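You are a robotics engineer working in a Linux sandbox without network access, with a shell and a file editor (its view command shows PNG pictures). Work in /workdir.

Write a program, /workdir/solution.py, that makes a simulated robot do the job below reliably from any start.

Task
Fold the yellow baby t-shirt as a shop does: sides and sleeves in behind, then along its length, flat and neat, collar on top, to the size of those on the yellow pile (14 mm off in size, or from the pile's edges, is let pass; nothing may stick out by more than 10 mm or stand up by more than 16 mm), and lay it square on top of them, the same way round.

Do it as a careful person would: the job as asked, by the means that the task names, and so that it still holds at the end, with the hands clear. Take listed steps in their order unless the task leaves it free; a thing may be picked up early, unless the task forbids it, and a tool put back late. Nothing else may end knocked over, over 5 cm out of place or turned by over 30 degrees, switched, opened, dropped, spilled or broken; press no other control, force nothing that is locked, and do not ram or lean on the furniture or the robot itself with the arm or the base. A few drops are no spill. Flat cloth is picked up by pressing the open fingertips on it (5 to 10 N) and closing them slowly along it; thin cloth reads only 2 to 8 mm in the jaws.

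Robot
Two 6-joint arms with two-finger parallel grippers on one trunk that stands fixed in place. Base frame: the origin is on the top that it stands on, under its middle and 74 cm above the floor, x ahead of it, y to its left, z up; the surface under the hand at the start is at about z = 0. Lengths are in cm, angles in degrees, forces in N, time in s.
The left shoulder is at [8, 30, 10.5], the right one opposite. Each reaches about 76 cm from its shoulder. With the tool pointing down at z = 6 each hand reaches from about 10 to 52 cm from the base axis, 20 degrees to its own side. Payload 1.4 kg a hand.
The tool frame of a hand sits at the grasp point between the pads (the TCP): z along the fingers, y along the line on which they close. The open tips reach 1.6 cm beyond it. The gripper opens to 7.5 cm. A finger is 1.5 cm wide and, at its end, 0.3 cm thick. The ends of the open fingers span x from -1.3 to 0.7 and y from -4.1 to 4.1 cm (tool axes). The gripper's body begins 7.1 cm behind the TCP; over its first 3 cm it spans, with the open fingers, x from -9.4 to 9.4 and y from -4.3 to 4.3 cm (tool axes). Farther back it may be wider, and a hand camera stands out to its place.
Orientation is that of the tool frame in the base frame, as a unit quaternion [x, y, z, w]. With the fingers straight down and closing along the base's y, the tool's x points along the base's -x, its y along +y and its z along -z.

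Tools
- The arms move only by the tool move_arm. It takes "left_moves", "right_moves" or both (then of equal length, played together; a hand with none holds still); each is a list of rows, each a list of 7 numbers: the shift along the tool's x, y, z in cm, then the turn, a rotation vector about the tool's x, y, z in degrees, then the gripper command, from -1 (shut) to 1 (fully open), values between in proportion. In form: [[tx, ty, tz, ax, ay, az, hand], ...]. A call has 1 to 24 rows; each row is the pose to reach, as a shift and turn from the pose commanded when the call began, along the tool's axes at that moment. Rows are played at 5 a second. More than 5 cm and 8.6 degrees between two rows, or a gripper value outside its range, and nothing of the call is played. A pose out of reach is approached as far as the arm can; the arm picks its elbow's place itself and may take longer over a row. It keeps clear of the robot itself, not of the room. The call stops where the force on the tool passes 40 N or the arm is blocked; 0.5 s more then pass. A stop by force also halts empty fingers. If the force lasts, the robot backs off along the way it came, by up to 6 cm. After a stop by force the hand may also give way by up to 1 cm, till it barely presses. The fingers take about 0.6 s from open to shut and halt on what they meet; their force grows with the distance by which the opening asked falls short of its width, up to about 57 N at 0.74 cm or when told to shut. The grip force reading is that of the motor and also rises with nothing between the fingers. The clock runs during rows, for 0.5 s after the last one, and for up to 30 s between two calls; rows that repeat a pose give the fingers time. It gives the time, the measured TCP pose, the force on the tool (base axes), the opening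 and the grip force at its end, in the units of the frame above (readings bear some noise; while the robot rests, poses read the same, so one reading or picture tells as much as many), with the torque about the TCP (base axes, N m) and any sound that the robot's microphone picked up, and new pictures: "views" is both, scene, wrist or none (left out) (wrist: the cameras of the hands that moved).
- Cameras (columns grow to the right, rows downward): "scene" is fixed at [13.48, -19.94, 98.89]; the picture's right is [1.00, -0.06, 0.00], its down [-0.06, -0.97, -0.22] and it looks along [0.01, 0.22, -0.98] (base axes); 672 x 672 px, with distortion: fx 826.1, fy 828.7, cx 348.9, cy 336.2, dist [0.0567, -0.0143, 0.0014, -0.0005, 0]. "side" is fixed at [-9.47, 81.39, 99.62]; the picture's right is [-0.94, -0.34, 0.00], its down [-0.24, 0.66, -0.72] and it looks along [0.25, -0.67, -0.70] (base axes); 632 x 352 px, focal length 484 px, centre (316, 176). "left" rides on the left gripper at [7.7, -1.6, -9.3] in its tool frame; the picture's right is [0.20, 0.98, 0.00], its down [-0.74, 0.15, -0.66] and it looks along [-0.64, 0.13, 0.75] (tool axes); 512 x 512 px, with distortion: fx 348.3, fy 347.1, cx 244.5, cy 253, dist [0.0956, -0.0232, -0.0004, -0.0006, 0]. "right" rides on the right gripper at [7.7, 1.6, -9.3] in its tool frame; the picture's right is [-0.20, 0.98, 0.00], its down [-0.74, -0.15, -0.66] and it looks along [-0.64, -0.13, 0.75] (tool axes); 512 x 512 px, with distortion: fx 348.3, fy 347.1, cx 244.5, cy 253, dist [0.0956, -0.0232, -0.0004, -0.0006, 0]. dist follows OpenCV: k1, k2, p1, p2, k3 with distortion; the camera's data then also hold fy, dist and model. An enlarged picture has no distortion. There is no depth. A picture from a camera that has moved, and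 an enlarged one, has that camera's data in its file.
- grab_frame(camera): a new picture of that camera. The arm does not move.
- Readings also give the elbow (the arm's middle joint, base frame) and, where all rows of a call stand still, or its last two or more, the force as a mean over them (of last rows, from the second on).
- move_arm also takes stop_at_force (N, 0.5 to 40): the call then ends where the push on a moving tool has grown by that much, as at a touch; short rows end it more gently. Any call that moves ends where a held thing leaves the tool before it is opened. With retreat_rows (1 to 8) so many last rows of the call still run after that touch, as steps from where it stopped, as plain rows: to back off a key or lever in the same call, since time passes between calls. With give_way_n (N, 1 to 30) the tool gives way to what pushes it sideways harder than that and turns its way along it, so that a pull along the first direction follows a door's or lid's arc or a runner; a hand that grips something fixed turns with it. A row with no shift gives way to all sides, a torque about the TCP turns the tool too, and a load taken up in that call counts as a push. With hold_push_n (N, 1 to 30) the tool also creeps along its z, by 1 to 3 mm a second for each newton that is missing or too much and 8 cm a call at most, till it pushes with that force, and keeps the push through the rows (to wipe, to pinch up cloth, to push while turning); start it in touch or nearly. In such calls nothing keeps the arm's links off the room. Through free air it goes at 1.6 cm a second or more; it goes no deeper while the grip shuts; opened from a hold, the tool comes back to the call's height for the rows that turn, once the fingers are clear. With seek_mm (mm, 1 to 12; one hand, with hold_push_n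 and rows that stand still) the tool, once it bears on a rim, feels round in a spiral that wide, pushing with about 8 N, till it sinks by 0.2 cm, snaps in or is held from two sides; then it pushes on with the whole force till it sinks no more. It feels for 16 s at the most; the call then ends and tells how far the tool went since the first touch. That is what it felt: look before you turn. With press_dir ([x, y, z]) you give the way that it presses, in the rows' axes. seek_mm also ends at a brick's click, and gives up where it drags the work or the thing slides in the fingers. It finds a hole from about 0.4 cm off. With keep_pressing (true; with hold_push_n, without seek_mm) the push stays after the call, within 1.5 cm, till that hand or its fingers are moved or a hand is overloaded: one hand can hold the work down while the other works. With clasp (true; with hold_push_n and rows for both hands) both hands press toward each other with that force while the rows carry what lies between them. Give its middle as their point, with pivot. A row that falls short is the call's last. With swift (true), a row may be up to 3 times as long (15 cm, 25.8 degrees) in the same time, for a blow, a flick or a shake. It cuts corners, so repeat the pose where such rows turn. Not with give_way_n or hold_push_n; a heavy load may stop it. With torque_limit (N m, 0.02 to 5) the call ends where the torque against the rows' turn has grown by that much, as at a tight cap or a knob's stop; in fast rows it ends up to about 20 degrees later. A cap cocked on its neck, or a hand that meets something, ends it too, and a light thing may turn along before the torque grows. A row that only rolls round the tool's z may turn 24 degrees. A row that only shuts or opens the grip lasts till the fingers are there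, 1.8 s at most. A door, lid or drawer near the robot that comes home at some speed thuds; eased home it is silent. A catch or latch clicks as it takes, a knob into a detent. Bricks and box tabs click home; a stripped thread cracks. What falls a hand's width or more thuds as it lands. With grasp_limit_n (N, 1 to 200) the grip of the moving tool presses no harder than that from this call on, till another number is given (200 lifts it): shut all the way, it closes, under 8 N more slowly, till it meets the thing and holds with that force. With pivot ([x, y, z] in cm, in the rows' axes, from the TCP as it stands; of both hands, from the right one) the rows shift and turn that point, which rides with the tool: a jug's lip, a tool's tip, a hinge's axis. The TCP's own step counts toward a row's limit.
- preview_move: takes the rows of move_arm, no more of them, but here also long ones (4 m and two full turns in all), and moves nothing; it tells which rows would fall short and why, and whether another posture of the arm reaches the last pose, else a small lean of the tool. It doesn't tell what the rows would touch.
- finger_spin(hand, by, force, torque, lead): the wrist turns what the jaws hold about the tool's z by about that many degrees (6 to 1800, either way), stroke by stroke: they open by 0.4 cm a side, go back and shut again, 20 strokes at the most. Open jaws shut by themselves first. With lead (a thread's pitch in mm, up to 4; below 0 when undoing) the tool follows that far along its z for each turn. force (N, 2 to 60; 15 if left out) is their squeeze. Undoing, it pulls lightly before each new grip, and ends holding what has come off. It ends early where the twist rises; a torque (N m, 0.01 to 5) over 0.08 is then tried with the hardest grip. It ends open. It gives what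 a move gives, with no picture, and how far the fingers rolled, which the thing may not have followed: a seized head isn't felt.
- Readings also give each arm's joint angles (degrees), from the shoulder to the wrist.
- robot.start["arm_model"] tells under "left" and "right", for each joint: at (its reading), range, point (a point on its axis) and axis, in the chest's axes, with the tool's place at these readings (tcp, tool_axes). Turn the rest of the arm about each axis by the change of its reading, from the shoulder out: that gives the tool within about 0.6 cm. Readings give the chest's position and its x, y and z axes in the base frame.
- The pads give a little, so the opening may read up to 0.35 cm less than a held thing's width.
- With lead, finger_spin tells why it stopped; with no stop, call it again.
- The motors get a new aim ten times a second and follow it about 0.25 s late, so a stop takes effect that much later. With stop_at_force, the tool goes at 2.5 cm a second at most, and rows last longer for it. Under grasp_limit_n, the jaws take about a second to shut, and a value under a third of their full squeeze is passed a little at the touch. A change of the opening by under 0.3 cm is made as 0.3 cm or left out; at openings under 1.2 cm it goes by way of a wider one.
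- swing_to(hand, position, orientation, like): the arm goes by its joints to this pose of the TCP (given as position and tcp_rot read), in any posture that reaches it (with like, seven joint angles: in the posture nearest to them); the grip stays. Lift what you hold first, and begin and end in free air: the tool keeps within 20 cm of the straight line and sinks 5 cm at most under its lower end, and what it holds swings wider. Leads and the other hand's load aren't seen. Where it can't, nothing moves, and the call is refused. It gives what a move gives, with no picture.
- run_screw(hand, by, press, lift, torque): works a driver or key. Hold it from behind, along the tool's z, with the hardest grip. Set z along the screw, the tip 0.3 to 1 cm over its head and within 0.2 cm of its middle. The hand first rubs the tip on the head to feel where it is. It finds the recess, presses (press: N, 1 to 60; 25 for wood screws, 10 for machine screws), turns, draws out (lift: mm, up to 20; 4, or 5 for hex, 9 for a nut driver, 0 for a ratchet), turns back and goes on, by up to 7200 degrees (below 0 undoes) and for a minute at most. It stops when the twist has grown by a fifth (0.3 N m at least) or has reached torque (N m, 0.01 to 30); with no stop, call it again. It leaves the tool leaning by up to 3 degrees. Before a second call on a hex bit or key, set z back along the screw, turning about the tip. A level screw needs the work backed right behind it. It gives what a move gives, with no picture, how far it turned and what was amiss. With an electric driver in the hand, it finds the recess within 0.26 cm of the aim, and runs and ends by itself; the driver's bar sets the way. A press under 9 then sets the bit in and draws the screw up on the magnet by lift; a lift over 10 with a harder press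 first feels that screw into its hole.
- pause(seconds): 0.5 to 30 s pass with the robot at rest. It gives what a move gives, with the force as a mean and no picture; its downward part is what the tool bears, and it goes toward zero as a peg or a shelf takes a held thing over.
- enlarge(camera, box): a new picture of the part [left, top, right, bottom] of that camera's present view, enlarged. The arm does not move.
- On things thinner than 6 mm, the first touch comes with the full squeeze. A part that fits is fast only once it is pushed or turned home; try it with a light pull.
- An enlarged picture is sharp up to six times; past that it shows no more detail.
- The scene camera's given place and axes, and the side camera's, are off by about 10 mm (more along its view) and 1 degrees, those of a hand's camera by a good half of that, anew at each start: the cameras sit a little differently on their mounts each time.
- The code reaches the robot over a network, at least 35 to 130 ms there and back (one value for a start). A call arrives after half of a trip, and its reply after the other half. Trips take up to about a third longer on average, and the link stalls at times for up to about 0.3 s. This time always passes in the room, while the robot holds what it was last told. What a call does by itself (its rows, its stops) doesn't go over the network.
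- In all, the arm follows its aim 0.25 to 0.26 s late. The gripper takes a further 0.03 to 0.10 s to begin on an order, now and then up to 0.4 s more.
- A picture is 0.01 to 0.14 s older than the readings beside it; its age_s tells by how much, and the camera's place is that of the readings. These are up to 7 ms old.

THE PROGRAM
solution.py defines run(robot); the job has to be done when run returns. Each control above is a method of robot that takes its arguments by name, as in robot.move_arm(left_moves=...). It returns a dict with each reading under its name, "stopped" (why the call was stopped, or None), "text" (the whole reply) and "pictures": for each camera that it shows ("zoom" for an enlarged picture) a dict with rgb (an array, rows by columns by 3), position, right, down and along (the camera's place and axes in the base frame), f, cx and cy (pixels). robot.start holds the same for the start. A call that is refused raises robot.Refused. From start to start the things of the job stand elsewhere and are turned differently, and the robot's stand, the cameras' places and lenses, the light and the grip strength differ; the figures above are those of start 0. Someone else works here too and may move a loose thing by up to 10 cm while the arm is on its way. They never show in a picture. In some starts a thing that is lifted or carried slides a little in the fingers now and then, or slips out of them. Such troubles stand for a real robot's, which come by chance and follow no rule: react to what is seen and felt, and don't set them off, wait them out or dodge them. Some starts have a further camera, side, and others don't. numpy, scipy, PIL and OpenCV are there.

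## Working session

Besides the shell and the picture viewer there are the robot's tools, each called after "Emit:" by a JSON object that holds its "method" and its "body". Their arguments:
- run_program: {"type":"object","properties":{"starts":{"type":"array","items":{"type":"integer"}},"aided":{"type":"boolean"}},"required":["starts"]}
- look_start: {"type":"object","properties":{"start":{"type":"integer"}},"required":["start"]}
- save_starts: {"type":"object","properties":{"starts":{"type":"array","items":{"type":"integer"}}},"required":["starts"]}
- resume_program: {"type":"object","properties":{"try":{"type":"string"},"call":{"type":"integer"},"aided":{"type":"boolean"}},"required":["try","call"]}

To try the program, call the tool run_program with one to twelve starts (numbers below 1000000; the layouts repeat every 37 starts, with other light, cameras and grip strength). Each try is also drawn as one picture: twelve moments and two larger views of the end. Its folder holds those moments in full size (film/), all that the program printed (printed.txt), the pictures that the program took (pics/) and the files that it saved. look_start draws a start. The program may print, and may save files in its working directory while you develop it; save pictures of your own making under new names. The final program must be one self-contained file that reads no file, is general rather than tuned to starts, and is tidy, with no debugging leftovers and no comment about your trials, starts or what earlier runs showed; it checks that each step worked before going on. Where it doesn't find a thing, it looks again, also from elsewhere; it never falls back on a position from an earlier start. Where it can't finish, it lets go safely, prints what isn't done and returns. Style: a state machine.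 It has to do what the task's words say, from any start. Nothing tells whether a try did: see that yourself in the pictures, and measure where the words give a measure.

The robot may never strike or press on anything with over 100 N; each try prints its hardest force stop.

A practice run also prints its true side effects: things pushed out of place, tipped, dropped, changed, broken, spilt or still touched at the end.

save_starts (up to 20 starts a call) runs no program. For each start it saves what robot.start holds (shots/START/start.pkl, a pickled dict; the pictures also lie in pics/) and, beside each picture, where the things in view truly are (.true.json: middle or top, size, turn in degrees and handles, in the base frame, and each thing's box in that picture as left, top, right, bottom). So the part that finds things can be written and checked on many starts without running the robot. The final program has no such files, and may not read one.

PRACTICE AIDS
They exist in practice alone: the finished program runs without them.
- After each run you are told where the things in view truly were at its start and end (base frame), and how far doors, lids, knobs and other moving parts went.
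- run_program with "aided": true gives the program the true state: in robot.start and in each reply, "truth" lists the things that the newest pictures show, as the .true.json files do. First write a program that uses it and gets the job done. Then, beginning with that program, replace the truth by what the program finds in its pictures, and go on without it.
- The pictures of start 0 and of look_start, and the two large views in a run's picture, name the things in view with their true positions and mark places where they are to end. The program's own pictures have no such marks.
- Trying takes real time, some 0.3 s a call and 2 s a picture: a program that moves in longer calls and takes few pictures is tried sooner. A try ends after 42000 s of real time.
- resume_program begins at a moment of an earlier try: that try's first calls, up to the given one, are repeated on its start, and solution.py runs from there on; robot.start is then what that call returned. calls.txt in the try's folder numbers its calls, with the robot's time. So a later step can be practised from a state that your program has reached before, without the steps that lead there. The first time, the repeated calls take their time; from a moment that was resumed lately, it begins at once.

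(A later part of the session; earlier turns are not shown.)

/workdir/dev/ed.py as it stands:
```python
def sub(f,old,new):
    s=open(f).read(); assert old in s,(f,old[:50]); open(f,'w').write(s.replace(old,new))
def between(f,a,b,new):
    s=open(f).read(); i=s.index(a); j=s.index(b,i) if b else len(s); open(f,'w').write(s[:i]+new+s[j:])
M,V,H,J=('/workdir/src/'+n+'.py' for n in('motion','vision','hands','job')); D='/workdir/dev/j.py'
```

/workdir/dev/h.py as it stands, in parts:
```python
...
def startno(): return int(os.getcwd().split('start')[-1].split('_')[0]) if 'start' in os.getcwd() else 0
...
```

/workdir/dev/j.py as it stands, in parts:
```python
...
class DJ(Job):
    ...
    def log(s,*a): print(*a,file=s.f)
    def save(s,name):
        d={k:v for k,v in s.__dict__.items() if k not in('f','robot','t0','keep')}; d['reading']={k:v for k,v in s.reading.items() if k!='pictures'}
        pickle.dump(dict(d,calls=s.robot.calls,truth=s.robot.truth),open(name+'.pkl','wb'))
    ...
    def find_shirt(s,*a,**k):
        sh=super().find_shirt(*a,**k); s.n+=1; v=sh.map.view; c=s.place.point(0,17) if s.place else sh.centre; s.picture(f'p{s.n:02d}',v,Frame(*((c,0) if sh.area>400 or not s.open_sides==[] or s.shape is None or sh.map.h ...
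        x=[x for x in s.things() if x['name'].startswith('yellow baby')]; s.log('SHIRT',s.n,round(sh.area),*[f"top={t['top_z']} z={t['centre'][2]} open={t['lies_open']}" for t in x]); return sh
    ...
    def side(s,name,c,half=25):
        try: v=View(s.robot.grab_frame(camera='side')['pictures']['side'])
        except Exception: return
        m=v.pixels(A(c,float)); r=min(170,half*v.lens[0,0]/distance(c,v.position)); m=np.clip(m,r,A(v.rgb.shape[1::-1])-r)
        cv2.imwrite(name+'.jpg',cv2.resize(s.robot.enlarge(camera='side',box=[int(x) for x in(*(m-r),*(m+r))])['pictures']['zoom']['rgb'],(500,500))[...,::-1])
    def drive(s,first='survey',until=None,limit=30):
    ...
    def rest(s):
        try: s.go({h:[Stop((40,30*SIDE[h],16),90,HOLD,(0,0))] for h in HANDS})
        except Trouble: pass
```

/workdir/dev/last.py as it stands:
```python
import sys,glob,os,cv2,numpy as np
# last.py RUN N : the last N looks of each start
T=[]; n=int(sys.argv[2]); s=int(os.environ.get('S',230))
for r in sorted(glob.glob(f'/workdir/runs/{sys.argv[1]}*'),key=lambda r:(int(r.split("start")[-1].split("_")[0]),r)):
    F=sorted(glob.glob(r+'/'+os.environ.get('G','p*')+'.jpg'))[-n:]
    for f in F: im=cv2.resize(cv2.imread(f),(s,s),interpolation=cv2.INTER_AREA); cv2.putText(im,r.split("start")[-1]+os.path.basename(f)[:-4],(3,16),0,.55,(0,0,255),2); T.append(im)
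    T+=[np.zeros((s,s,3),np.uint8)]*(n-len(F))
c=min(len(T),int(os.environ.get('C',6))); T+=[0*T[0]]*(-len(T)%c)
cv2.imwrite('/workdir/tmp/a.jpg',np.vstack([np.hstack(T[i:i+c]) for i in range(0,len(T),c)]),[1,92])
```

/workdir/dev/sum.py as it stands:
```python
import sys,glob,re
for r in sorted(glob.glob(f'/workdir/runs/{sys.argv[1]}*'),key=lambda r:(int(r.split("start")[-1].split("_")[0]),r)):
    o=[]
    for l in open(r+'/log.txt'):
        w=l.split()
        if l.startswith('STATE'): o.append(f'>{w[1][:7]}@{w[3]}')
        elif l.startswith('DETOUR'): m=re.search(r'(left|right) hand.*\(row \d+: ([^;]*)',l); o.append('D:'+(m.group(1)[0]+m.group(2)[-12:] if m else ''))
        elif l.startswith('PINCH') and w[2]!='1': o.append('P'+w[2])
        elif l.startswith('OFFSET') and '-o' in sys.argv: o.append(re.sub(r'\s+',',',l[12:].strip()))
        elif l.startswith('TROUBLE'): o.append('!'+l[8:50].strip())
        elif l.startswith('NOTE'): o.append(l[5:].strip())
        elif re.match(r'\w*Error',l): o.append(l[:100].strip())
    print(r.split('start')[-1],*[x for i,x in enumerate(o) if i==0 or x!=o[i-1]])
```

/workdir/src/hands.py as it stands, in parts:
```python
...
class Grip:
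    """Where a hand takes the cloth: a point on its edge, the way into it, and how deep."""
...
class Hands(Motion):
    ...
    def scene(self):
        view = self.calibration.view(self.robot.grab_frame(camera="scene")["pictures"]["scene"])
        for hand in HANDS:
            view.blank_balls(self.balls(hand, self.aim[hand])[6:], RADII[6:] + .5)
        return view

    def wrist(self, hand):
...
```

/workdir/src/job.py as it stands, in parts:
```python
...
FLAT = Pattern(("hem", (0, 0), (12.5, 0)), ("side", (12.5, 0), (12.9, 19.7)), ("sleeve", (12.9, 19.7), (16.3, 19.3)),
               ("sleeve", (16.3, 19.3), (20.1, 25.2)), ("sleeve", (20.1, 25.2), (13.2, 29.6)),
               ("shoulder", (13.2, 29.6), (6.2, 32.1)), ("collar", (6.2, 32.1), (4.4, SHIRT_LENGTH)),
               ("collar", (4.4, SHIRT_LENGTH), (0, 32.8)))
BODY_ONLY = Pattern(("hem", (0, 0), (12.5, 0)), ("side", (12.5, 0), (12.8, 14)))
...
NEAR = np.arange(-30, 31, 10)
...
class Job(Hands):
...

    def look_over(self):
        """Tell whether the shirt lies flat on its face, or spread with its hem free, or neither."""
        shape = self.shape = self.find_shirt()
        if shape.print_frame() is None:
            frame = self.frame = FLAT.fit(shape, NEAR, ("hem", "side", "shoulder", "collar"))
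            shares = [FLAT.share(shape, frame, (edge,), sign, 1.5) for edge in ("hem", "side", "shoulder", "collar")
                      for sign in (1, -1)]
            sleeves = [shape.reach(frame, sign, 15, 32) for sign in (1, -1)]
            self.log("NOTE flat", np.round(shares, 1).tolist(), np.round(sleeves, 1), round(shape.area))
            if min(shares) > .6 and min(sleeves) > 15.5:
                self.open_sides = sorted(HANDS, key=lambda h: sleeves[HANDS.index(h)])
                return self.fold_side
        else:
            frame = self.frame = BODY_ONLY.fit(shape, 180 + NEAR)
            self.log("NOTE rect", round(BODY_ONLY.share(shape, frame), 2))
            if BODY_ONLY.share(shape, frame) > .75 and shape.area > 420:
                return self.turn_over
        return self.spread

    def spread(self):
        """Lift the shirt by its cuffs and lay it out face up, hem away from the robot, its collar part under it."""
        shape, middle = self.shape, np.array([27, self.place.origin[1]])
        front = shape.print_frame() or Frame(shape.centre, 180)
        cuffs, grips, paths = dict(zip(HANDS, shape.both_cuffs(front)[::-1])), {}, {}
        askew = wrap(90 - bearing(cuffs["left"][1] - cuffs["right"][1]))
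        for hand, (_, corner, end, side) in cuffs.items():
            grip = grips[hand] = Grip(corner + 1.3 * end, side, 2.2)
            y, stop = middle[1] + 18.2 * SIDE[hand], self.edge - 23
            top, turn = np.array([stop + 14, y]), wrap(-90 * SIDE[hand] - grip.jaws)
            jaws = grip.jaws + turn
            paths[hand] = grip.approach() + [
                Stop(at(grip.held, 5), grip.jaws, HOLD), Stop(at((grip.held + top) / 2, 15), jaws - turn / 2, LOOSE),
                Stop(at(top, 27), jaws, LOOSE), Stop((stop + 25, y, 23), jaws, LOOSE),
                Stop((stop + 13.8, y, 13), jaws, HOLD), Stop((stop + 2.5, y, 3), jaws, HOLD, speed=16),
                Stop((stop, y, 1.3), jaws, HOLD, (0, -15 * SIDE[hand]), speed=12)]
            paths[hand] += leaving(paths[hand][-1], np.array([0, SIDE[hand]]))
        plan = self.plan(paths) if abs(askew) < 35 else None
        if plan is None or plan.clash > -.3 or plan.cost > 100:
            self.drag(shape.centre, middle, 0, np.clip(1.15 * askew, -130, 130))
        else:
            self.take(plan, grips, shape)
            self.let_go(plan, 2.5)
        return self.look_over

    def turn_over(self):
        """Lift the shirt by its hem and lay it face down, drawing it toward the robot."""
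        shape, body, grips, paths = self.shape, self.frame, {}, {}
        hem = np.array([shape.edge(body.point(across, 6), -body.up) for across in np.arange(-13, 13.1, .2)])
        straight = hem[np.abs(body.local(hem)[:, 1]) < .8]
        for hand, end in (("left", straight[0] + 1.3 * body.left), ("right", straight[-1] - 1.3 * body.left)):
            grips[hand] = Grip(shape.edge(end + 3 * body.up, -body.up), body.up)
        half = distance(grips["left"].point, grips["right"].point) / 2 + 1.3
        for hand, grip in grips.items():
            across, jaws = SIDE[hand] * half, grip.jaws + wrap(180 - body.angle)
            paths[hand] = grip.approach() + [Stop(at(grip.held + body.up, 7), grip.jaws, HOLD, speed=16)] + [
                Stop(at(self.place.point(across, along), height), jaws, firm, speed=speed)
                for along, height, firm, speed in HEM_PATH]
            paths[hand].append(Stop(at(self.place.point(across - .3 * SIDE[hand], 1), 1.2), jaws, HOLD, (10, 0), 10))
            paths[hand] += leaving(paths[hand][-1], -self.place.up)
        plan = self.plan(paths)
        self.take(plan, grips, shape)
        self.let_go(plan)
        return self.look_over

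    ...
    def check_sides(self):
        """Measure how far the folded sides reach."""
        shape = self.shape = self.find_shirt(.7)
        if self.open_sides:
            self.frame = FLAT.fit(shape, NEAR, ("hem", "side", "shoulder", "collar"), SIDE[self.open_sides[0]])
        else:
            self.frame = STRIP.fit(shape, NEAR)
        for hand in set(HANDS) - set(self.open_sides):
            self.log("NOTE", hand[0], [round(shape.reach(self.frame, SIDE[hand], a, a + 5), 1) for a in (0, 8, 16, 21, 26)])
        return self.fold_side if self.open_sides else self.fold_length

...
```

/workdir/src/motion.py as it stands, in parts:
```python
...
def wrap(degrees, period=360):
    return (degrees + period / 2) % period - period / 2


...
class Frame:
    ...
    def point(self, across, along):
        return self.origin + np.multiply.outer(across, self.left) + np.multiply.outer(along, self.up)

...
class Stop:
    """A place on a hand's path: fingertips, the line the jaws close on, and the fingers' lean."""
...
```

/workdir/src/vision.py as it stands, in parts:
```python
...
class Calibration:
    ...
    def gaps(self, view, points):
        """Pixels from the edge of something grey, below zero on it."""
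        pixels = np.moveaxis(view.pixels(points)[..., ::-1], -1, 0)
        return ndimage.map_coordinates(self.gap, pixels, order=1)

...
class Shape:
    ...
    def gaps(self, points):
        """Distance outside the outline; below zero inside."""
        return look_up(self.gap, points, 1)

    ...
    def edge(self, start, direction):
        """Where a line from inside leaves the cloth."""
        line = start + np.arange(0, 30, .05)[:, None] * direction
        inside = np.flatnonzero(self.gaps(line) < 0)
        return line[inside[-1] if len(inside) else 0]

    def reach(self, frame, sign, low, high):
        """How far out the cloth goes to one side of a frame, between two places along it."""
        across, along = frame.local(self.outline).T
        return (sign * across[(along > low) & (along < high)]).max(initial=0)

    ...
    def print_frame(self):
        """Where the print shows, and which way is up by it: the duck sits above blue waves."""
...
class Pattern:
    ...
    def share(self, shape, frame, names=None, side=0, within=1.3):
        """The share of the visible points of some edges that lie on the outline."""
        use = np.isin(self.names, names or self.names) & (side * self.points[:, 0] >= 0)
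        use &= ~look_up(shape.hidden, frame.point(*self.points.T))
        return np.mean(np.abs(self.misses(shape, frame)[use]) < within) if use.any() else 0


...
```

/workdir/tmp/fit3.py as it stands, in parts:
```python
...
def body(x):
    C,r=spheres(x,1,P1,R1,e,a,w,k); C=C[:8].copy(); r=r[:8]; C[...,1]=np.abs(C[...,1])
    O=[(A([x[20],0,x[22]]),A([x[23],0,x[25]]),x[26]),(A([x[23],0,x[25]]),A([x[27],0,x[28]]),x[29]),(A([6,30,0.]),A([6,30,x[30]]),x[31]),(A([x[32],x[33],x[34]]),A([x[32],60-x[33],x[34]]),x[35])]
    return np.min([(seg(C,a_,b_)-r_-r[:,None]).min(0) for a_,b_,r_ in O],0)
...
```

View /workdir/tmp/a.jpg

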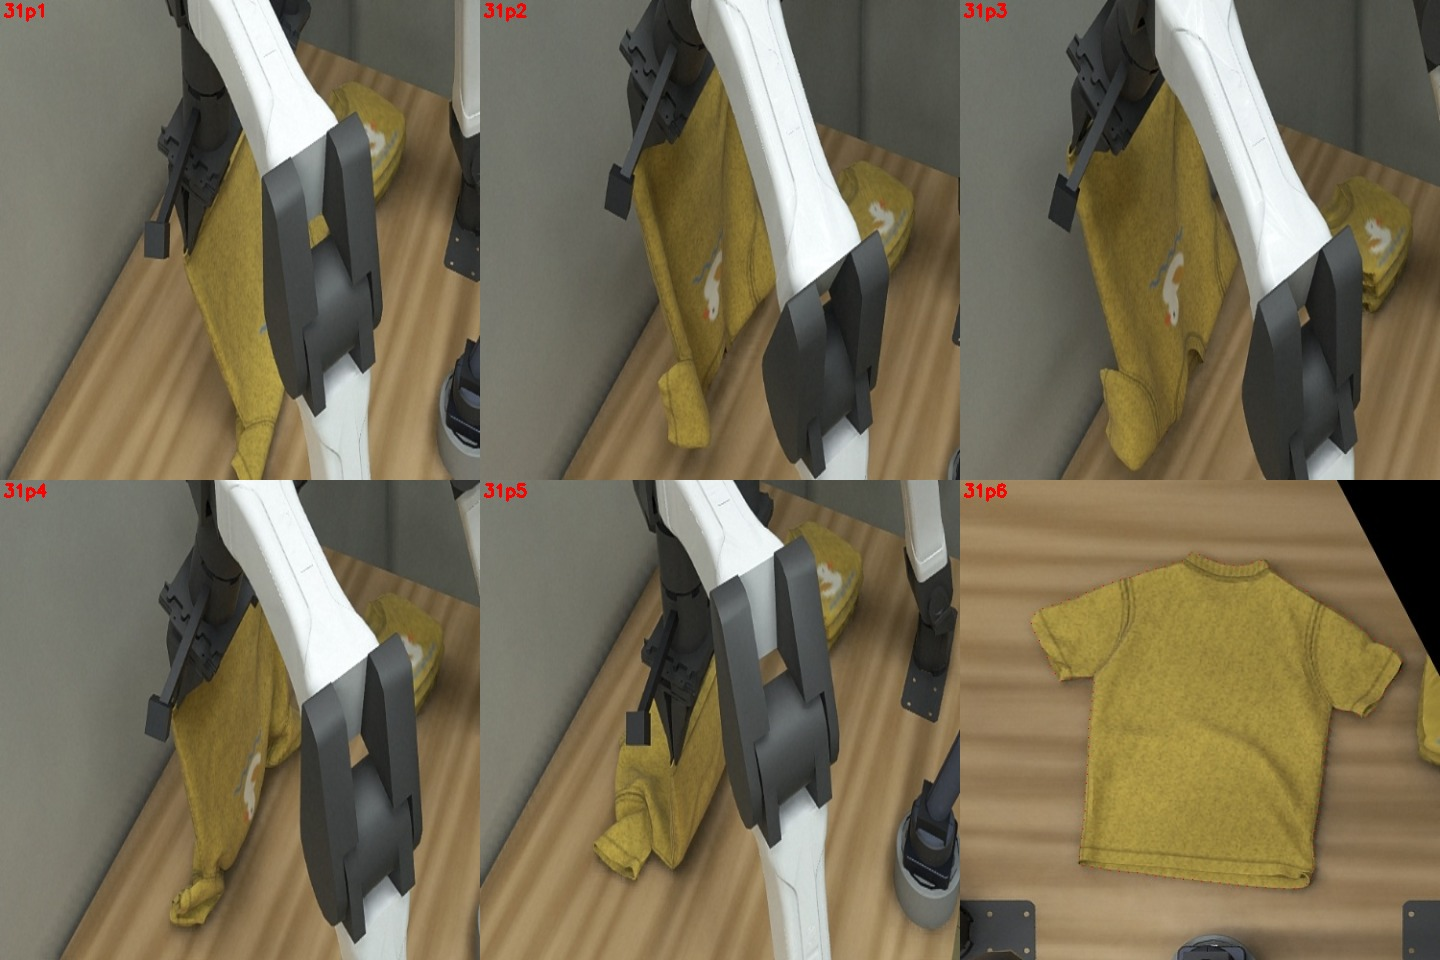

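```bash
cd /workdir && PYTHONPATH=dev python3 - <<'E'
from ed import *
between(J,'    def look_over(self):','    def spread(self):','''    def look_over(self):
        """Tell whether the shirt lies flat on its face, or with its hem straight and free, or neither."""
        shape = self.shape = self.find_shirt()
        face_up = shape.print_frame() is not None
        frame = self.frame = FLAT.fit(shape, NEAR, ("hem", "side", "shoulder", "collar"))
        shares = [FLAT.share(shape, frame, (edge,), sign, 1.5) for edge in ("hem", "side", "shoulder", "collar")
                  for sign in (1, -1)]
        sleeves = [shape.reach(frame, sign, 15, 32) for sign in (1, -1)]
        if min(shares[4:]) > 0: self.log("NOTE flat", round(min(shares), 1), np.round(sleeves, 1), round(shape.area))
        if not face_up and min(shares) > .6 and min(sleeves) > 18:
            self.open_sides = sorted(HANDS, key=lambda h: sleeves[HANDS.index(h)])
            return self.fold_side
        for angle in (180,) if face_up else (180, 0):
            frame = self.frame = BODY_ONLY.fit(shape, angle + NEAR)
            corners = shape.gaps(frame.point(np.array([12.2, -12.2]), np.zeros(2)))
            if shape.area > 420: self.log("NOTE rect", angle, round(BODY_ONLY.share(shape, frame), 2), corners.round(1))
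            if shape.area > 420 and BODY_ONLY.share(shape, frame) > .9 and corners.max() < .9:
                return self.turn_over
        return self.spread

''')
sub(J,'''y, stop = middle[1] + 18.2 * SIDE[hand], self.edge - 23''','''y, stop = middle[1] + 18.2 * SIDE[hand], min(self.edge, 45) - 23''')
sub(J,'''                Stop(at(top, 27), jaws, LOOSE), Stop((stop + 25, y, 23), jaws, LOOSE),
                Stop((stop + 13.8, y, 13), jaws, HOLD), Stop((stop + 2.5, y, 3), jaws, HOLD, speed=16),
''','''                Stop(at(top, 31), jaws, LOOSE), Stop((stop + 28, y, 30), jaws, LOOSE, speed=14),
                Stop((stop + 28, y, 29.9), jaws, LOOSE, speed=.2),
                Stop((stop + 13.8, y, 13), jaws, HOLD, speed=14), Stop((stop + 2.5, y, 3), jaws, HOLD, speed=14),
''')
sub(J,'''            across, jaws = SIDE[hand] * half, grip.jaws + wrap(180 - body.angle)
''','''            across, jaws = SIDE[hand] * half, grip.jaws + wrap(-body.angle, 180)
''')
sub(J,'''        for hand, end in (("left", straight[0] + 1.3 * body.left), ("right", straight[-1] - 1.3 * body.left)):
            grips[hand] = Grip(shape.edge(end + 3 * body.up, -body.up), body.up)
''','''        for hand in HANDS:
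            end = straight[np.argmax(SIDE[hand] * straight[:, 1])] - 1.3 * body.side(hand) * body.left
            grips[hand] = Grip(shape.edge(end + 3 * body.up, -body.up), body.up)
''')
sub(J,'[round(shape.reach(self.frame, SIDE[hand], a, a + 5), 1) for a in (0, 8, 16, 21, 26)]','np.round([shape.reach(self.frame, SIDE[hand], a, a + 5) for a in (0, 8, 16, 21, 26)], 1)')
E
cat > solution.py <<'E'
import sys; sys.path.insert(0,'/workdir/dev')
from j import *
def run(robot):
    b=DJ(robot)
    if startno() in (0,17,26,31,4,12):
        job.HEM_PATH=((26,22,HOLD,16),(33,37,LOOSE,16),(33,36.9,LOOSE,.2),(40,37,LOOSE,8),(40,36.9,LOOSE,.1),(32,26,LOOSE,8),(22,15,HOLD,8),(11,7,HOLD,12),(4,3,HOLD,12))
    else:
        job.HEM_PATH=((26,22,HOLD,16),(33,37,LOOSE,16),(33,36.9,LOOSE,.2),(40,37,LOOSE,8),(40,36.9,LOOSE,.1),(31,29,LOOSE,8),(21,18,HOLD,8),(11,8,HOLD,12),(4,3,HOLD,12))
    try: b.drive(limit=10,until='fold_side'); b.save(f'end_{b.robot.calls}')
    except Exception: b.log(traceback.format_exc()); print('CRASH')
    b.rest()
E
cat tmp/t7.py; cat dev/fake.py | head -40
```

```text
import sys; sys.path.insert(0,'/workdir/dev')
from fake import *
def synth(pat,F,h=.4):
    m=Map([View(pickle.load(open('/workdir/shots/0/start.pkl','rb'))['pictures']['scene'])],h); m.labels[:]=TABLE; m.rgb[:]=(150,120,20)
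    n=len(pat.points)//2; P=np.vstack([pat.points[:n],pat.points[n:][::-1]]); mask=np.zeros(GRID.shape[:2],np.uint8); cv2.fillPoly(mask,[cells(F.point(*P.T)).T[:,::-1].astype(np.int32)],1); return Shape(mask>0,m)
def last(n=1): return [l.strip()[:40] for l in open('log.txt') if 'plan' in l][-n:]
if __name__=='__main__':
  b=DJ(Fake(28)); b.pile=Frame((26,33),170); b.edge=45; b.confirm=lambda s:None; b.offset=lambda h,s:0
  for x,y in((8,-3),(9,0),(12,3)):
    F=b.place=Frame((x,y),0); b.park(); b.find_shirt=lambda *a:synth(FLAT,F); st=b.look_over(); st(); print(st.__name__,last()); b.park(); b.spread(); print('respread',last()); b.park()
    b.shape=synth(STRIP,F); b.frame=F
    try: b.fold_length()
    except Trouble as e: print(e)
    print(last(),[[b.last.nodes[h][m][3:].round().astype(int).tolist() for m in b.last.marks[2::2]] for h in HANDS]); b.park()
    K=b.frame; b.find_shirt=lambda *a:synth(FOLDED,K)
    try: b.press(); print(last()); b.turn_packet(); print(last())
    except Trouble as e: print(e,last())
"""dry run on a saved start: the robot does what it is told, the scene picture never changes"""
from j import *
class Fake:
    Refused=ValueError
    def __init__(s,k): s.start=pickle.load(open(f'/workdir/shots/{k}/start.pkl','rb')); s.r=dict(s.start,stopped=None,text='')
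    def grab_frame(s,camera): return dict(pictures=s.start['pictures'])
    def move_arm(s,**k):
        s.r=dict(s.r)
        for h in HANDS:
            if h+'_moves' in k:
                m=A(k[h+'_moves']); d=np.diff(np.vstack([np.zeros(7),m]),axis=0); assert np.linalg.norm(d[:,:3],axis=1).max()<5,'long row'
                R=Rotation.from_quat(s.r[h+'_tcp_rot']); s.r[h+'_position']=s.r[h+'_position']+R.apply(m[-1,:3]); s.r[h+'_tcp_rot']=(R*Rotation.from_rotvec(m[-1,3:6],degrees=True)).as_quat(); s.r[h+'_opening']=max(.3,(m[-1,6]+1)*3.75)
        return s.r
```

Emit:
{"method": "run_program", "body": {"starts": [0,17,26,31,4,12,20,27,33,36,29,16]}}

```text
start 0: the program ran to its end; ended at 106 s after 44 calls; force stops 0; side effects: none; picture: runs/082_start0/film.png
truly, at the start (base frame, cm): yellow baby t-shirt middle [20.5, 1.5, 1.7], its own corners (two of the hem, then the upper outer ends) [[21.0, 5.8, 0.2], [18.4, 2.6, 0.2], [28.9, -4.2, 0.2], [13.4, -1.0, 1.2]], the middle of its top edge [16.7, 9.4, 0.3], 35% lying open; folded baby t-shirt middle [22.5, -26.2, 5.0], turned -89.0 degrees; folded baby t-shirt middle [22.9, -26.9, 3.0], turned -88.0 degrees; folded baby t-shirt middle [23.2, -26.4, 1.0], turned -91.0 degrees; aloe sample pack middle [5.5, 54.5, 1.2], turned -86.0 degrees
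truly, at the end (base frame, cm): yellow baby t-shirt middle [27.6, 1.1, 0.5], its own corners (two of the hem, then the upper outer ends) [[9.3, -7.9, 2.8], [12.6, 15.7, 1.0], [39.4, 18.7, 0.6], [35.1, -13.6, 1.8]], the middle of its top edge [42.7, -2.1, 0.8], 90% lying open; folded baby t-shirt middle [22.2, -30.3, 5.0], turned -87.0 degrees; folded baby t-shirt middle [22.6, -30.7, 3.0], turned -86.0 degrees; folded baby t-shirt middle [23.1, -30.2, 1.0], turned -88.0 degrees; aloe sample pack middle [5.5, 54.5, 1.2], turned -86.0 degrees

start 17: the program ran to its end; ended at 114 s after 49 calls; force stops 0; side effects: tee pile was pushed out of place; picture: runs/082_start17/film.png
truly, at the start (base frame, cm): yellow baby t-shirt middle [17.0, -0.8, 1.7], its own corners (two of the hem, then the upper outer ends) [[19.2, 3.0, 0.2], [15.5, 1.0, 0.2], [22.5, -9.3, 0.2], [9.5, -0.3, 1.2]], the middle of its top edge [16.7, 8.0, 0.3], 35% lying open; folded baby t-shirt middle [31.4, -22.9, 5.0], turned -54.0 degrees; folded baby t-shirt middle [31.8, -23.6, 3.0], turned -53.0 degrees; folded baby t-shirt middle [31.9, -22.8, 1.0], turned -56.0 degrees; camomile sample pack middle [24.5, 54.5, 1.2], turned -88.0 degrees
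truly, at the end (base frame, cm): yellow baby t-shirt middle [27.7, 4.4, 0.5], its own corners (two of the hem, then the upper outer ends) [[10.2, -7.0, 1.9], [20.9, 11.8, 1.4], [38.8, 17.2, 1.9], [34.6, -15.1, 0.2]], the middle of its top edge [43.2, 4.3, 0.4], 88% lying open; folded baby t-shirt middle [31.8, -33.3, 5.0], turned -62.0 degrees; folded baby t-shirt middle [32.2, -33.7, 3.0], turned -61.0 degrees; folded baby t-shirt middle [32.5, -32.6, 1.0], turned -64.0 degrees; camomile sample pack middle [24.5, 54.5, 1.2], turned -88.0 degrees
truly, parts that move: teal sample box inner wall turns from 90 (shut) to 0 (open) degrees: -0 at the start, -0 to -0 on the way, -0 at the end; teal sample box front wall turns from 90 (shut) to 0 (open) degrees: -0 at the start, -0 to -0 on the way, -0 at the end; teal sample box right side turns from 90 (shut) to 0 (open) degrees: 0 at the start, 0 to 0 on the way, 0 at the end; teal sample box left front ear turns from 90 (shut) to 0 (open) degrees: -0 at the start, -0 to -0 on the way, -0 at the end; teal sample box left side turns from 90 (shut) to 0 (open) degrees: 0 at the start, 0 to 0 on the way, 0 at the end
TROUBLE turn_over the fingers do not get hold of the cloth

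start 26: the program ran to its end; ended at 122 s after 46 calls; force stops 0; side effects: none; picture: runs/082_start26/film.png
truly, at the start (base frame, cm): yellow baby t-shirt middle [17.4, -3.2, 1.7], its own corners (two of the hem, then the upper outer ends) [[19.2, 0.7, 0.2], [15.7, -1.6, 0.2], [23.7, -11.2, 0.2], [9.8, -3.4, 1.2]], the middle of its top edge [16.2, 5.4, 0.3], 34% lying open; folded baby t-shirt middle [27.4, -26.9, 5.0], turned -111.0 degrees; folded baby t-shirt middle [27.3, -28.5, 3.0], turned -110.0 degrees; folded baby t-shirt middle [28.0, -28.0, 1.0], turned -112.0 degrees
truly, at the end (base frame, cm): yellow baby t-shirt middle [36.4, 3.8, 0.9], its own corners (two of the hem, then the upper outer ends) [[18.5, -1.6, 1.8], [27.3, 15.2, 3.8], [45.5, 19.4, 0.1], [42.4, -13.0, 1.2]], the middle of its top edge [50.8, 1.0, 0.4], 75% lying open; folded baby t-shirt middle [27.4, -32.1, 5.0], turned -110.0 degrees; folded baby t-shirt middle [27.1, -32.5, 3.0], turned -109.0 degrees; folded baby t-shirt middle [27.8, -31.9, 1.0], turned -111.0 degrees
TROUBLE turn_over a pose is out of reach

start 31: the program ran to its end; ended at 114 s after 51 calls; force stops 0; side effects: tee pile was pushed out of place; picture: runs/082_start31/film.png
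truly, at the start (base frame, cm): yellow baby t-shirt middle [21.0, 4.8, 1.7], its own corners (two of the hem, then the upper outer ends) [[22.4, 8.9, 0.2], [19.2, 6.3, 0.2], [27.9, -2.6, 0.2], [13.5, 4.0, 1.2]], the middle of its top edge [19.0, 13.4, 0.3], 35% lying open; folded baby t-shirt middle [30.5, -24.1, 5.0], turned -99.0 degrees; folded baby t-shirt middle [30.5, -25.4, 3.0], turned -98.0 degrees; folded baby t-shirt middle [31.1, -25.1, 1.0], turned -101.0 degrees; camomile sample pack middle [24.5, 54.5, 1.2], turned -88.0 degrees; rose sample pack middle [15.0, 54.5, 1.2], turned -95.0 degrees
truly, at the end (base frame, cm): yellow baby t-shirt middle [30.1, 2.5, 0.5], its own corners (two of the hem, then the upper outer ends) [[11.7, -9.0, 0.5], [15.2, 15.0, 0.7], [40.9, 14.5, 1.9], [37.6, -17.7, 0.6]], the middle of its top edge [45.7, 1.9, 0.3], 91% lying open; folded baby t-shirt middle [30.9, -29.4, 5.0], turned -104.0 degrees; folded baby t-shirt middle [30.8, -30.9, 3.0], turned -102.0 degrees; folded baby t-shirt middle [31.5, -30.4, 1.0], turned -105.0 degrees; camomile sample pack middle [24.5, 54.5, 1.2], turned -88.0 degrees; rose sample pack middle [15.0, 54.5, 1.2], turned -95.0 degrees
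truly, parts that move: teal sample box inner wall turns from 90 (shut) to 0 (open) degrees: -0 at the start, -0 to -0 on the way, -0 at the end; teal sample box front wall turns from 90 (shut) to 0 (open) degrees: -0 at the start, -0 to -0 on the way, -0 at the end; teal sample box right front ear turns from 90 (shut) to 0 (open) degrees: -0 at the start, -0 to -0 on the way, -0 at the end
TROUBLE turn_over the fingers do not get hold of the cloth

start 4: the program ran to its end; ended at 105 s after 43 calls; force stops 0; side effects: tee pile was pushed out of place; picture: runs/082_start4/film.png
truly, at the start (base frame, cm): yellow baby t-shirt middle [19.4, -1.1, 1.7], its own corners (two of the hem, then the upper outer ends) [[20.6, 3.1, 0.2], [17.5, 0.3, 0.2], [26.6, -8.2, 0.2], [11.9, -2.3, 1.2]], the middle of its top edge [17.0, 7.4, 0.3], 35% lying open; folded baby t-shirt middle [24.2, -21.5, 5.0], turned -120.0 degrees; folded baby t-shirt middle [23.9, -22.5, 3.0], turned -119.0 degrees; folded baby t-shirt middle [24.7, -22.1, 1.0], turned -122.0 degrees; camomile sample pack middle [24.5, 54.5, 1.2], turned -88.0 degrees; aloe sample pack middle [5.5, 54.5, 1.2], turned -86.0 degrees
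truly, at the end (base frame, cm): yellow baby t-shirt middle [27.8, 2.9, 0.5], its own corners (two of the hem, then the upper outer ends) [[11.0, -9.6, 2.0], [11.2, 14.6, 1.7], [36.7, 22.0, 0.7], [37.6, -11.7, 2.0]], the middle of its top edge [43.7, 2.3, 0.2], 92% lying open; folded baby t-shirt middle [24.1, -32.5, 5.0], turned -117.0 degrees; folded baby t-shirt middle [23.8, -33.7, 3.0], turned -116.0 degrees; folded baby t-shirt middle [24.5, -33.2, 1.0], turned -118.0 degrees; camomile sample pack middle [24.5, 54.5, 1.2], turned -88.0 degrees; rose sample pack middle [15.0, 54.5, 1.2], turned -95.0 degrees
truly, parts that move: teal sample box inner wall turns from 90 (shut) to 0 (open) degrees: -0 at the start, -0 to -0 on the way, -0 at the end; teal sample box wall top turns from 90 (shut) to 0 (open) degrees: -0 at the start, -0 to -0 on the way, -0 at the end; teal sample box front wall turns from 90 (shut) to 0 (open) degrees: -0 at the start, -0 to -0 on the way, -0 at the end; teal sample box left front ear turns from 90 (shut) to 0 (open) degrees: -0 at the start, -0 to -0 on the way, -0 at the end; teal sample box right front ear turns from 90 (shut) to 0 (open) degrees: -0 at the start, -0 to -0 on the way, -0 at the end; teal sample box left side turns from 90 (shut) to 0 (open) degrees: 0 at the start, 0 to 0 on the way, 0 at the end; teal sample box right side turns from 90 (shut) to 0 (open) degrees: 0 at the start, 0 to 0 on the way, 0 at the end

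start 12: the program ran to its end; ended at 101 s after 40 calls; force stops 0; side effects: none; picture: runs/082_start12/film.png
truly, at the start (base frame, cm): yellow baby t-shirt middle [15.9, 3.9, 1.7], its own corners (two of the hem, then the upper outer ends) [[18.6, 7.3, 0.2], [14.7, 6.0, 0.2], [19.8, -5.4, 0.2], [8.5, 5.7, 1.2]], the middle of its top edge [17.0, 12.6, 0.3], 34% lying open; folded baby t-shirt middle [24.6, -26.9, 5.0], turned -74.0 degrees; folded baby t-shirt middle [25.0, -27.0, 3.0], turned -72.0 degrees; folded baby t-shirt middle [25.4, -26.3, 1.0], turned -75.0 degrees; camomile sample pack middle [24.5, 54.5, 1.2], turned -88.0 degrees; rose sample pack middle [15.0, 54.5, 1.2], turned -95.0 degrees; aloe sample pack middle [5.5, 54.5, 1.2], turned -86.0 degrees
truly, at the end (base frame, cm): yellow baby t-shirt middle [28.3, 2.9, 0.7], its own corners (two of the hem, then the upper outer ends) [[42.1, -10.8, 0.4], [43.1, 14.2, 0.7], [21.1, 22.9, 0.4], [24.1, -16.7, 1.6]], the middle of its top edge [30.2, 3.7, 0.2], 70% lying open; folded baby t-shirt middle [24.4, -31.9, 5.0], turned -74.0 degrees; folded baby t-shirt middle [24.8, -31.8, 3.0], turned -73.0 degrees; folded baby t-shirt middle [25.2, -31.0, 1.0], turned -75.0 degrees; camomile sample pack middle [24.5, 54.5, 1.2], turned -88.0 degrees; rose sample pack middle [15.0, 54.5, 1.2], turned -95.0 degrees
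truly, parts that move: teal sample box inner wall turns from 90 (shut) to 0 (open) degrees: -0 at the start, -0 to -0 on the way, -0 at the end; teal sample box wall top turns from 90 (shut) to 0 (open) degrees: -0 at the start, -0 to -0 on the way, -0 at the end; teal sample box front wall turns from 90 (shut) to 0 (open) degrees: -0 at the start, -0 to -0 on the way, -0 at the end; teal sample box left front ear turns from 90 (shut) to 0 (open) degrees: -0 at the start, -0 to -0 on the way, -0 at the end; teal sample box right front ear turns from 90 (shut) to 0 (open) degrees: -0 at the start, -0 to -0 on the way, -0 at the end; teal sample box left side turns from 90 (shut) to 0 (open) degrees: 0 at the start, 0 to 0 on the way, 0 at the end

start 20: the program ran to its end; ended at 112 s after 44 calls; force stops 0; side effects: tee pile was pushed out of place; picture: runs/082_start20/film.png
truly, at the start (base frame, cm): yellow baby t-shirt middle [20.2, 13.7, 1.7], its own corners (two of the hem, then the upper outer ends) [[20.9, 18.0, 0.2], [18.2, 14.9, 0.2], [28.3, 7.6, 0.2], [13.0, 11.5, 1.2]], the middle of its top edge [16.8, 21.8, 0.3], 35% lying open; folded baby t-shirt middle [23.5, -17.6, 5.0], turned -109.0 degrees; folded baby t-shirt middle [23.4, -19.2, 3.0], turned -108.0 degrees; folded baby t-shirt middle [24.1, -18.7, 1.0], turned -111.0 degrees
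truly, at the end (base frame, cm): yellow baby t-shirt middle [27.6, 4.1, 0.6], its own corners (two of the hem, then the upper outer ends) [[11.7, -7.7, 3.6], [10.3, 16.4, 1.4], [36.1, 22.5, 0.2], [34.8, -14.8, 0.5]], the middle of its top edge [43.7, 4.5, 1.1], 90% lying open; folded baby t-shirt middle [22.7, -31.8, 5.0], turned -107.0 degrees; folded baby t-shirt middle [22.6, -33.4, 3.0], turned -106.0 degrees; folded baby t-shirt middle [23.3, -32.9, 1.0], turned -108.0 degrees
truly, parts that move: teal sample box inner wall turns from 90 (shut) to 0 (open) degrees: -0 at the start, -0 to -0 on the way, -0 at the end; teal sample box front wall turns from 90 (shut) to 0 (open) degrees: -0 at the start, -0 to -0 on the way, -0 at the end; teal sample box right front ear turns from 90 (shut) to 0 (open) degrees: -0 at the start, -0 to -0 on the way, -0 at the end

start 27: the program ran to its end; ended at 111 s after 42 calls; force stops 0; side effects: tee pile was pushed out of place; picture: runs/082_start27/film.png
truly, at the start (base frame, cm): yellow baby t-shirt middle [17.8, 2.9, 1.7], its own corners (two of the hem, then the upper outer ends) [[21.2, 5.6, 0.2], [17.1, 5.1, 0.2], [19.8, -7.1, 0.2], [11.0, 6.1, 1.2]], the middle of its top edge [20.7, 11.2, 0.3], 35% lying open; folded baby t-shirt middle [31.0, -23.9, 5.0], turned -124.0 degrees; folded baby t-shirt middle [30.6, -24.7, 3.0], turned -123.0 degrees; folded baby t-shirt middle [31.4, -24.3, 1.0], turned -125.0 degrees
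truly, at the end (base frame, cm): yellow baby t-shirt middle [28.9, 2.4, 0.5], its own corners (two of the hem, then the upper outer ends) [[12.3, -10.5, 2.3], [11.0, 13.7, 1.1], [36.7, 21.7, 0.4], [39.3, -14.3, 0.5]], the middle of its top edge [45.0, 2.9, 0.7], 93% lying open; folded baby t-shirt middle [30.8, -33.3, 5.0], turned -123.0 degrees; folded baby t-shirt middle [30.4, -34.1, 3.0], turned -122.0 degrees; folded baby t-shirt middle [31.2, -33.6, 1.0], turned -124.0 degrees; camomile sample pack middle [24.5, 54.5, 1.2], turned -88.0 degrees
truly, parts that move: teal sample box right front ear turns from 90 (shut) to 0 (open) degrees: -0 at the start, -0 to -0 on the way, -0 at the end

start 33: the program ran to its end; ended at 91 s after 35 calls; force stops 0; side effects: none; picture: runs/082_start33/film.png
truly, at the start (base frame, cm): yellow baby t-shirt middle [19.8, -1.3, 1.7], its own corners (two of the hem, then the upper outer ends) [[22.7, 1.9, 0.2], [18.7, 0.8, 0.2], [23.5, -10.8, 0.2], [12.5, 0.7, 1.2]], the middle of its top edge [21.2, 7.3, 0.3], 34% lying open; folded baby t-shirt middle [30.9, -31.1, 5.0], turned -118.0 degrees; folded baby t-shirt middle [30.6, -32.2, 3.0], turned -117.0 degrees; folded baby t-shirt middle [31.4, -31.8, 1.0], turned -120.0 degrees
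truly, at the end (base frame, cm): yellow baby t-shirt middle [28.7, 2.8, 0.6], its own corners (two of the hem, then the upper outer ends) [[43.0, -9.5, 0.2], [42.0, 12.4, 0.2], [23.2, 22.0, 0.4], [23.7, -16.1, 1.5]], the middle of its top edge [31.6, 3.6, 0.2], 68% lying open; folded baby t-shirt middle [30.8, -32.6, 5.0], turned -118.0 degrees; folded baby t-shirt middle [30.5, -33.6, 3.0], turned -117.0 degrees; folded baby t-shirt middle [31.3, -33.1, 1.0], turned -119.0 degrees; camomile sample pack middle [24.5, 54.5, 1.2], turned -88.0 degrees

start 36: the program ran to its end; ended at 102 s after 48 calls; force stops 0; side effects: none; picture: runs/082_start36/film.png
truly, at the start (base frame, cm): yellow baby t-shirt middle [17.8, -1.2, 1.7], its own corners (two of the hem, then the upper outer ends) [[14.4, -3.8, 0.2], [18.5, -3.5, 0.2], [16.1, 8.8, 0.2], [24.6, -4.6, 1.2]], the middle of its top edge [14.7, -9.4, 0.3], 35% lying open; folded baby t-shirt middle [25.9, 29.5, 5.0], turned 98.0 degrees; folded baby t-shirt middle [25.5, 29.7, 3.0], turned 100.0 degrees; folded baby t-shirt middle [25.0, 29.0, 1.0], turned 97.0 degrees; aloe sample pack middle [29.5, -49.5, 1.2], turned 94.0 degrees; rose sample pack middle [20.0, -49.5, 1.2], turned 85.0 degrees; camomile sample pack middle [10.5, -49.5, 1.2], turned 92.0 degrees; teal sample box inner wall middle [20.0, -63.2, 0.2], turned to -0.0 degrees (shut 90.0, open 0.0); teal sample box left front ear middle [32.6, -68.6, 0.2], turned to -0.0 degrees (shut 90.0, open 0.0); teal sample box wall top middle [20.0, -65.9, 0.2], turned to -0.0 degrees (shut 90.0, open 0.0)
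truly, at the end (base frame, cm): yellow baby t-shirt middle [23.5, -2.2, 0.6], its own corners (two of the hem, then the upper outer ends) [[37.6, -14.2, 0.2], [36.8, 10.8, 0.9], [20.9, 16.6, 0.9], [16.9, -22.5, 0.4]], the middle of its top edge [26.5, -3.9, 0.2], 67% lying open; folded baby t-shirt middle [25.8, 31.2, 5.0], turned 98.0 degrees; folded baby t-shirt middle [25.4, 31.1, 3.0], turned 99.0 degrees; folded baby t-shirt middle [24.9, 30.4, 1.0], turned 97.0 degrees; aloe sample pack middle [29.5, -49.5, 1.2], turned 94.0 degrees; rose sample pack middle [20.0, -49.5, 1.2], turned 85.0 degrees; camomile sample pack middle [10.5, -49.5, 1.2], turned 92.0 degrees; teal sample box left front ear middle [32.6, -68.6, 0.2], turned to -0.0 degrees (shut 90.0, open 0.0)
truly, parts that move: teal sample box inner wall turns from 90 (shut) to 0 (open) degrees: -0 at the start, -0 to -0 on the way, -0 at the end; teal sample box left front ear turns from 90 (shut) to 0 (open) degrees: -0 at the start, -0 to -0 on the way, -0 at the end; teal sample box wall top turns from 90 (shut) to 0 (open) degrees: -0 at the start, -0 to -0 on the way, -0 at the end; teal sample box front wall turns from 90 (shut) to 0 (open) degrees: -0 at the start, -0 to -0 on the way, -0 at the end; teal sample box right front ear turns from 90 (shut) to 0 (open) degrees: -0 at the start, -0 to -0 on the way, -0 at the end; teal sample box right side turns from 90 (shut) to 0 (open) degrees: 0 at the start, 0 to 0 on the way, 0 at the end; teal sample box left side turns from 90 (shut) to 0 (open) degrees: 0 at the start, 0 to 0 on the way, 0 at the end

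start 29: the program ran to its end; ended at 87 s after 34 calls; force stops 0; side effects: none; picture: runs/082_start29/film.png
truly, at the start (base frame, cm): yellow baby t-shirt middle [20.3, -3.3, 1.7], its own corners (two of the hem, then the upper outer ends) [[22.5, 0.5, 0.2], [18.8, -1.4, 0.2], [25.7, -11.9, 0.2], [12.8, -2.7, 1.2]], the middle of its top edge [20.0, 5.5, 0.3], 35% lying open; folded baby t-shirt middle [29.6, -31.2, 5.0], turned -52.0 degrees; folded baby t-shirt middle [30.1, -31.9, 3.0], turned -51.0 degrees; folded baby t-shirt middle [30.1, -31.1, 1.0], turned -54.0 degrees; camomile sample pack middle [24.5, 54.5, 1.2], turned -88.0 degrees; rose sample pack middle [15.0, 54.5, 1.2], turned -95.0 degrees; aloe sample pack middle [5.5, 54.5, 1.2], turned -86.0 degrees
truly, at the end (base frame, cm): yellow baby t-shirt middle [27.8, 4.5, 0.4], its own corners (two of the hem, then the upper outer ends) [[10.3, -6.6, 2.2], [10.8, 17.7, 1.3], [38.0, 23.2, 0.8], [34.8, -15.2, 0.6]], the middle of its top edge [43.9, 3.4, 0.2], 96% lying open; folded baby t-shirt middle [29.5, -33.2, 5.0], turned -53.0 degrees; folded baby t-shirt middle [30.0, -33.6, 3.0], turned -52.0 degrees; folded baby t-shirt middle [30.0, -32.8, 1.0], turned -55.0 degrees; camomile sample pack middle [24.5, 54.5, 1.2], turned -88.0 degrees; rose sample pack middle [15.0, 54.5, 1.2], turned -95.0 degrees; aloe sample pack middle [5.5, 54.5, 1.2], turned -86.0 degrees
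truly, parts that move: teal sample box inner wall turns from 90 (shut) to 0 (open) degrees: -0 at the start, -0 to -0 on the way, -0 at the end; teal sample box wall top turns from 90 (shut) to 0 (open) degrees: -0 at the start, -0 to -0 on the way, -0 at the end; teal sample box front wall turns from 90 (shut) to 0 (open) degrees: -0 at the start, -0 to -0 on the way, -0 at the end; teal sample box right front ear turns from 90 (shut) to 0 (open) degrees: -0 at the start, -0 to -0 on the way, -0 at the end; teal sample box right side turns from 90 (shut) to 0 (open) degrees: 0 at the start, 0 to 0 on the way, 0 at the end; teal sample box left front ear turns from 90 (shut) to 0 (open) degrees: -0 at the start, -0 to -0 on the way, -0 at the end; teal sample box left side turns from 90 (shut) to 0 (open) degrees: 0 at the start, 0 to 0 on the way, 0 at the end

start 16: the program ran to its end; ended at 102 s after 40 calls; force stops 0; side effects: tee pile was pushed out of place; picture: runs/082_start16/film.png
truly, at the start (base frame, cm): yellow baby t-shirt middle [20.2, 4.6, 1.7], its own corners (two of the hem, then the upper outer ends) [[20.7, 8.9, 0.2], [18.1, 5.7, 0.2], [28.5, -1.2, 0.2], [13.0, 2.1, 1.2]], the middle of its top edge [16.5, 12.5, 0.3], 35% lying open; folded baby t-shirt middle [23.8, -21.9, 5.0], turned -61.0 degrees; folded baby t-shirt middle [24.3, -22.6, 3.0], turned -59.0 degrees; folded baby t-shirt middle [24.4, -21.6, 1.0], turned -62.0 degrees; camomile sample pack middle [24.5, 54.5, 1.2], turned -88.0 degrees; rose sample pack middle [15.0, 54.5, 1.2], turned -95.0 degrees; aloe sample pack middle [5.5, 54.5, 1.2], turned -86.0 degrees
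truly, at the end (base frame, cm): yellow baby t-shirt middle [28.6, 3.5, 0.6], its own corners (two of the hem, then the upper outer ends) [[42.9, -9.3, 0.7], [42.9, 16.1, 0.9], [23.0, 21.8, 1.2], [23.5, -16.4, 1.0]], the middle of its top edge [30.8, 3.3, 0.2], 68% lying open; folded baby t-shirt middle [23.5, -33.4, 5.0], turned -59.0 degrees; folded baby t-shirt middle [24.0, -34.1, 3.0], turned -58.0 degrees; folded baby t-shirt middle [24.1, -33.1, 1.0], turned -61.0 degrees; camomile sample pack middle [24.5, 54.5, 1.2], turned -88.0 degrees; rose sample pack middle [15.0, 54.5, 1.2], turned -95.0 degrees; aloe sample pack middle [5.5, 54.5, 1.2], turned -86.0 degrees
truly, parts that move: teal sample box inner wall turns from 90 (shut) to 0 (open) degrees: -0 at the start, -0 to -0 on the way, -0 at the end; teal sample box wall top turns from 90 (shut) to 0 (open) degrees: -0 at the start, -0 to -0 on the way, -0 at the end; teal sample box front wall turns from 90 (shut) to 0 (open) degrees: -0 at the start, -0 to -0 on the way, -0 at the end; teal sample box right front ear turns from 90 (shut) to 0 (open) degrees: -0 at the start, -0 to -0 on the way, -0 at the end; teal sample box left front ear turns from 90 (shut) to 0 (open) degrees: -0 at the start, -0 to -0 on the way, -0 at the end; teal sample box right side turns from 90 (shut) to 0 (open) degrees: 0 at the start, 0 to 0 on the way, 0 at the end; teal sample box left side turns from 90 (shut) to 0 (open) degrees: 0 at the start, 0 to 0 on the way, 0 at the end
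```

```bash
cd /workdir && python3 dev/sum.py 082; S=250 C=6 python3 dev/last.py 082 3
```

```text
0 >survey@0 >survey@3 >look_ov@8 >spread@9 >look_ov@11 flat 0.0 [15.  10.7] 332 >spread@13 >look_ov@21 rect 180 0.84 [4.1 0.4] >spread@23 >look_ov@31 rect 180 1.0 [0.6 0.3] >turn_ov@33
4 >survey@0 >survey@4 >look_ov@7 flat 0.0 [18.3  6.4] 308 >spread@8 >look_ov@10 flat 0.0 [ 9.2 16. ] 323 >spread@12 >look_ov@20 rect 180 0.71 [4.1 1.8] >spread@22 >look_ov@30 rect 180 1.0 [0.7 0.6] >turn_ov@32
12 >survey@0 >survey@3 >look_ov@6 >spread@7 >look_ov@9 flat 0.0 [ 8.6 17.1] 327 >spread@11 >look_ov@19 rect 180 0.75 [3.9 0.5] >spread@21 >look_ov@29 rect 180 1.0 [1.1 0.4] >spread@31
16 >survey@0 >survey@3 >look_ov@6 >spread@7 >look_ov@9 flat 0.0 [10.6 14.7] 323 >spread@11 >look_ov@19 rect 180 0.71 [3.7 1.9] rect 0 0.69 [-0.3  0. ] >spread@21 >look_ov@29 rect 180 1.0 [0.6 1. ] >spread@31
17 >survey@0 >survey@4 >look_ov@7 flat 0.0 [18.1  7.1] 315 >spread@8 >look_ov@10 >spread@12 >look_ov@20 rect 180 1.0 [0.4 0.6] >turn_ov@22 >look_ov@32 flat 1.0 [16.1 20.3] 893 rect 180 0.68 [4.3 0.2] rect 0 1.0 [0.1 0.4] >turn_ov@35 P9 !the fingers do not get hold of the cloth
20 >survey@0 >survey@4 >look_ov@7 >spread@8 >look_ov@10 >spread@12 >look_ov@20 rect 180 0.94 [1.2 1.7] rect 0 0.74 [-0.1 -0. ] >spread@23 >look_ov@31 rect 180 1.0 [0.6 0.4] >turn_ov@33
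26 >survey@0 >survey@3 >look_ov@6 flat 0.0 [11.4 14.5] 329 >spread@7 >look_ov@9 >spread@11 >look_ov@19 rect 180 0.96 [0.5 1.8] >spread@22 >look_ov@30 rect 180 1.0 [0.2 0.5] >turn_ov@33 D:lhe other arm !a pose is out of reach
27 >survey@0 >survey@3 >look_ov@6 flat 0 [12.4 13. ] 313 >spread@7 >look_ov@9 flat 0.0 [ 9.7 15.6] 334 >spread@11 >look_ov@19 rect 180 0.82 [2.8 0.5] >spread@21 >look_ov@29 rect 180 1.0 [0.4 0.4] >turn_ov@31
29 >survey@0 >survey@3 >look_ov@6 flat 0.0 [12.1 13.1] 313 >spread@7 >look_ov@9 >spread@11 >look_ov@19 rect 180 1.0 [0.5 0.5] >turn_ov@22 >look_ov@31 flat 1.0 [19.6 20.2] 922 >fold_si@33
31 >survey@0 >survey@5 >look_ov@10 >spread@11 >look_ov@13 >spread@15 >look_ov@23 rect 180 1.0 [0.2 0.1] >turn_ov@25 >look_ov@35 flat 1.0 [15.8 20.5] 917 rect 180 0.75 [3.4 0.3] rect 0 1.0 [0.2 0.2] >turn_ov@37 P9 !the fingers do not get hold of the cloth
33 >survey@0 >survey@3 >look_ov@6 >spread@7 >look_ov@9 >spread@11 >look_ov@13 >spread@15 >look_ov@23 rect 180 0.81 [1.4 1.8] >spread@26
36 >survey@0 >survey@3 >look_ov@6 >spread@7 >look_ov@9 >spread@11 >look_ov@19 rect 180 0.72 [4.5 0.7] >spread@21 >look_ov@29 rect 180 0.93 [1.9 0.5] >spread@31 P9
```

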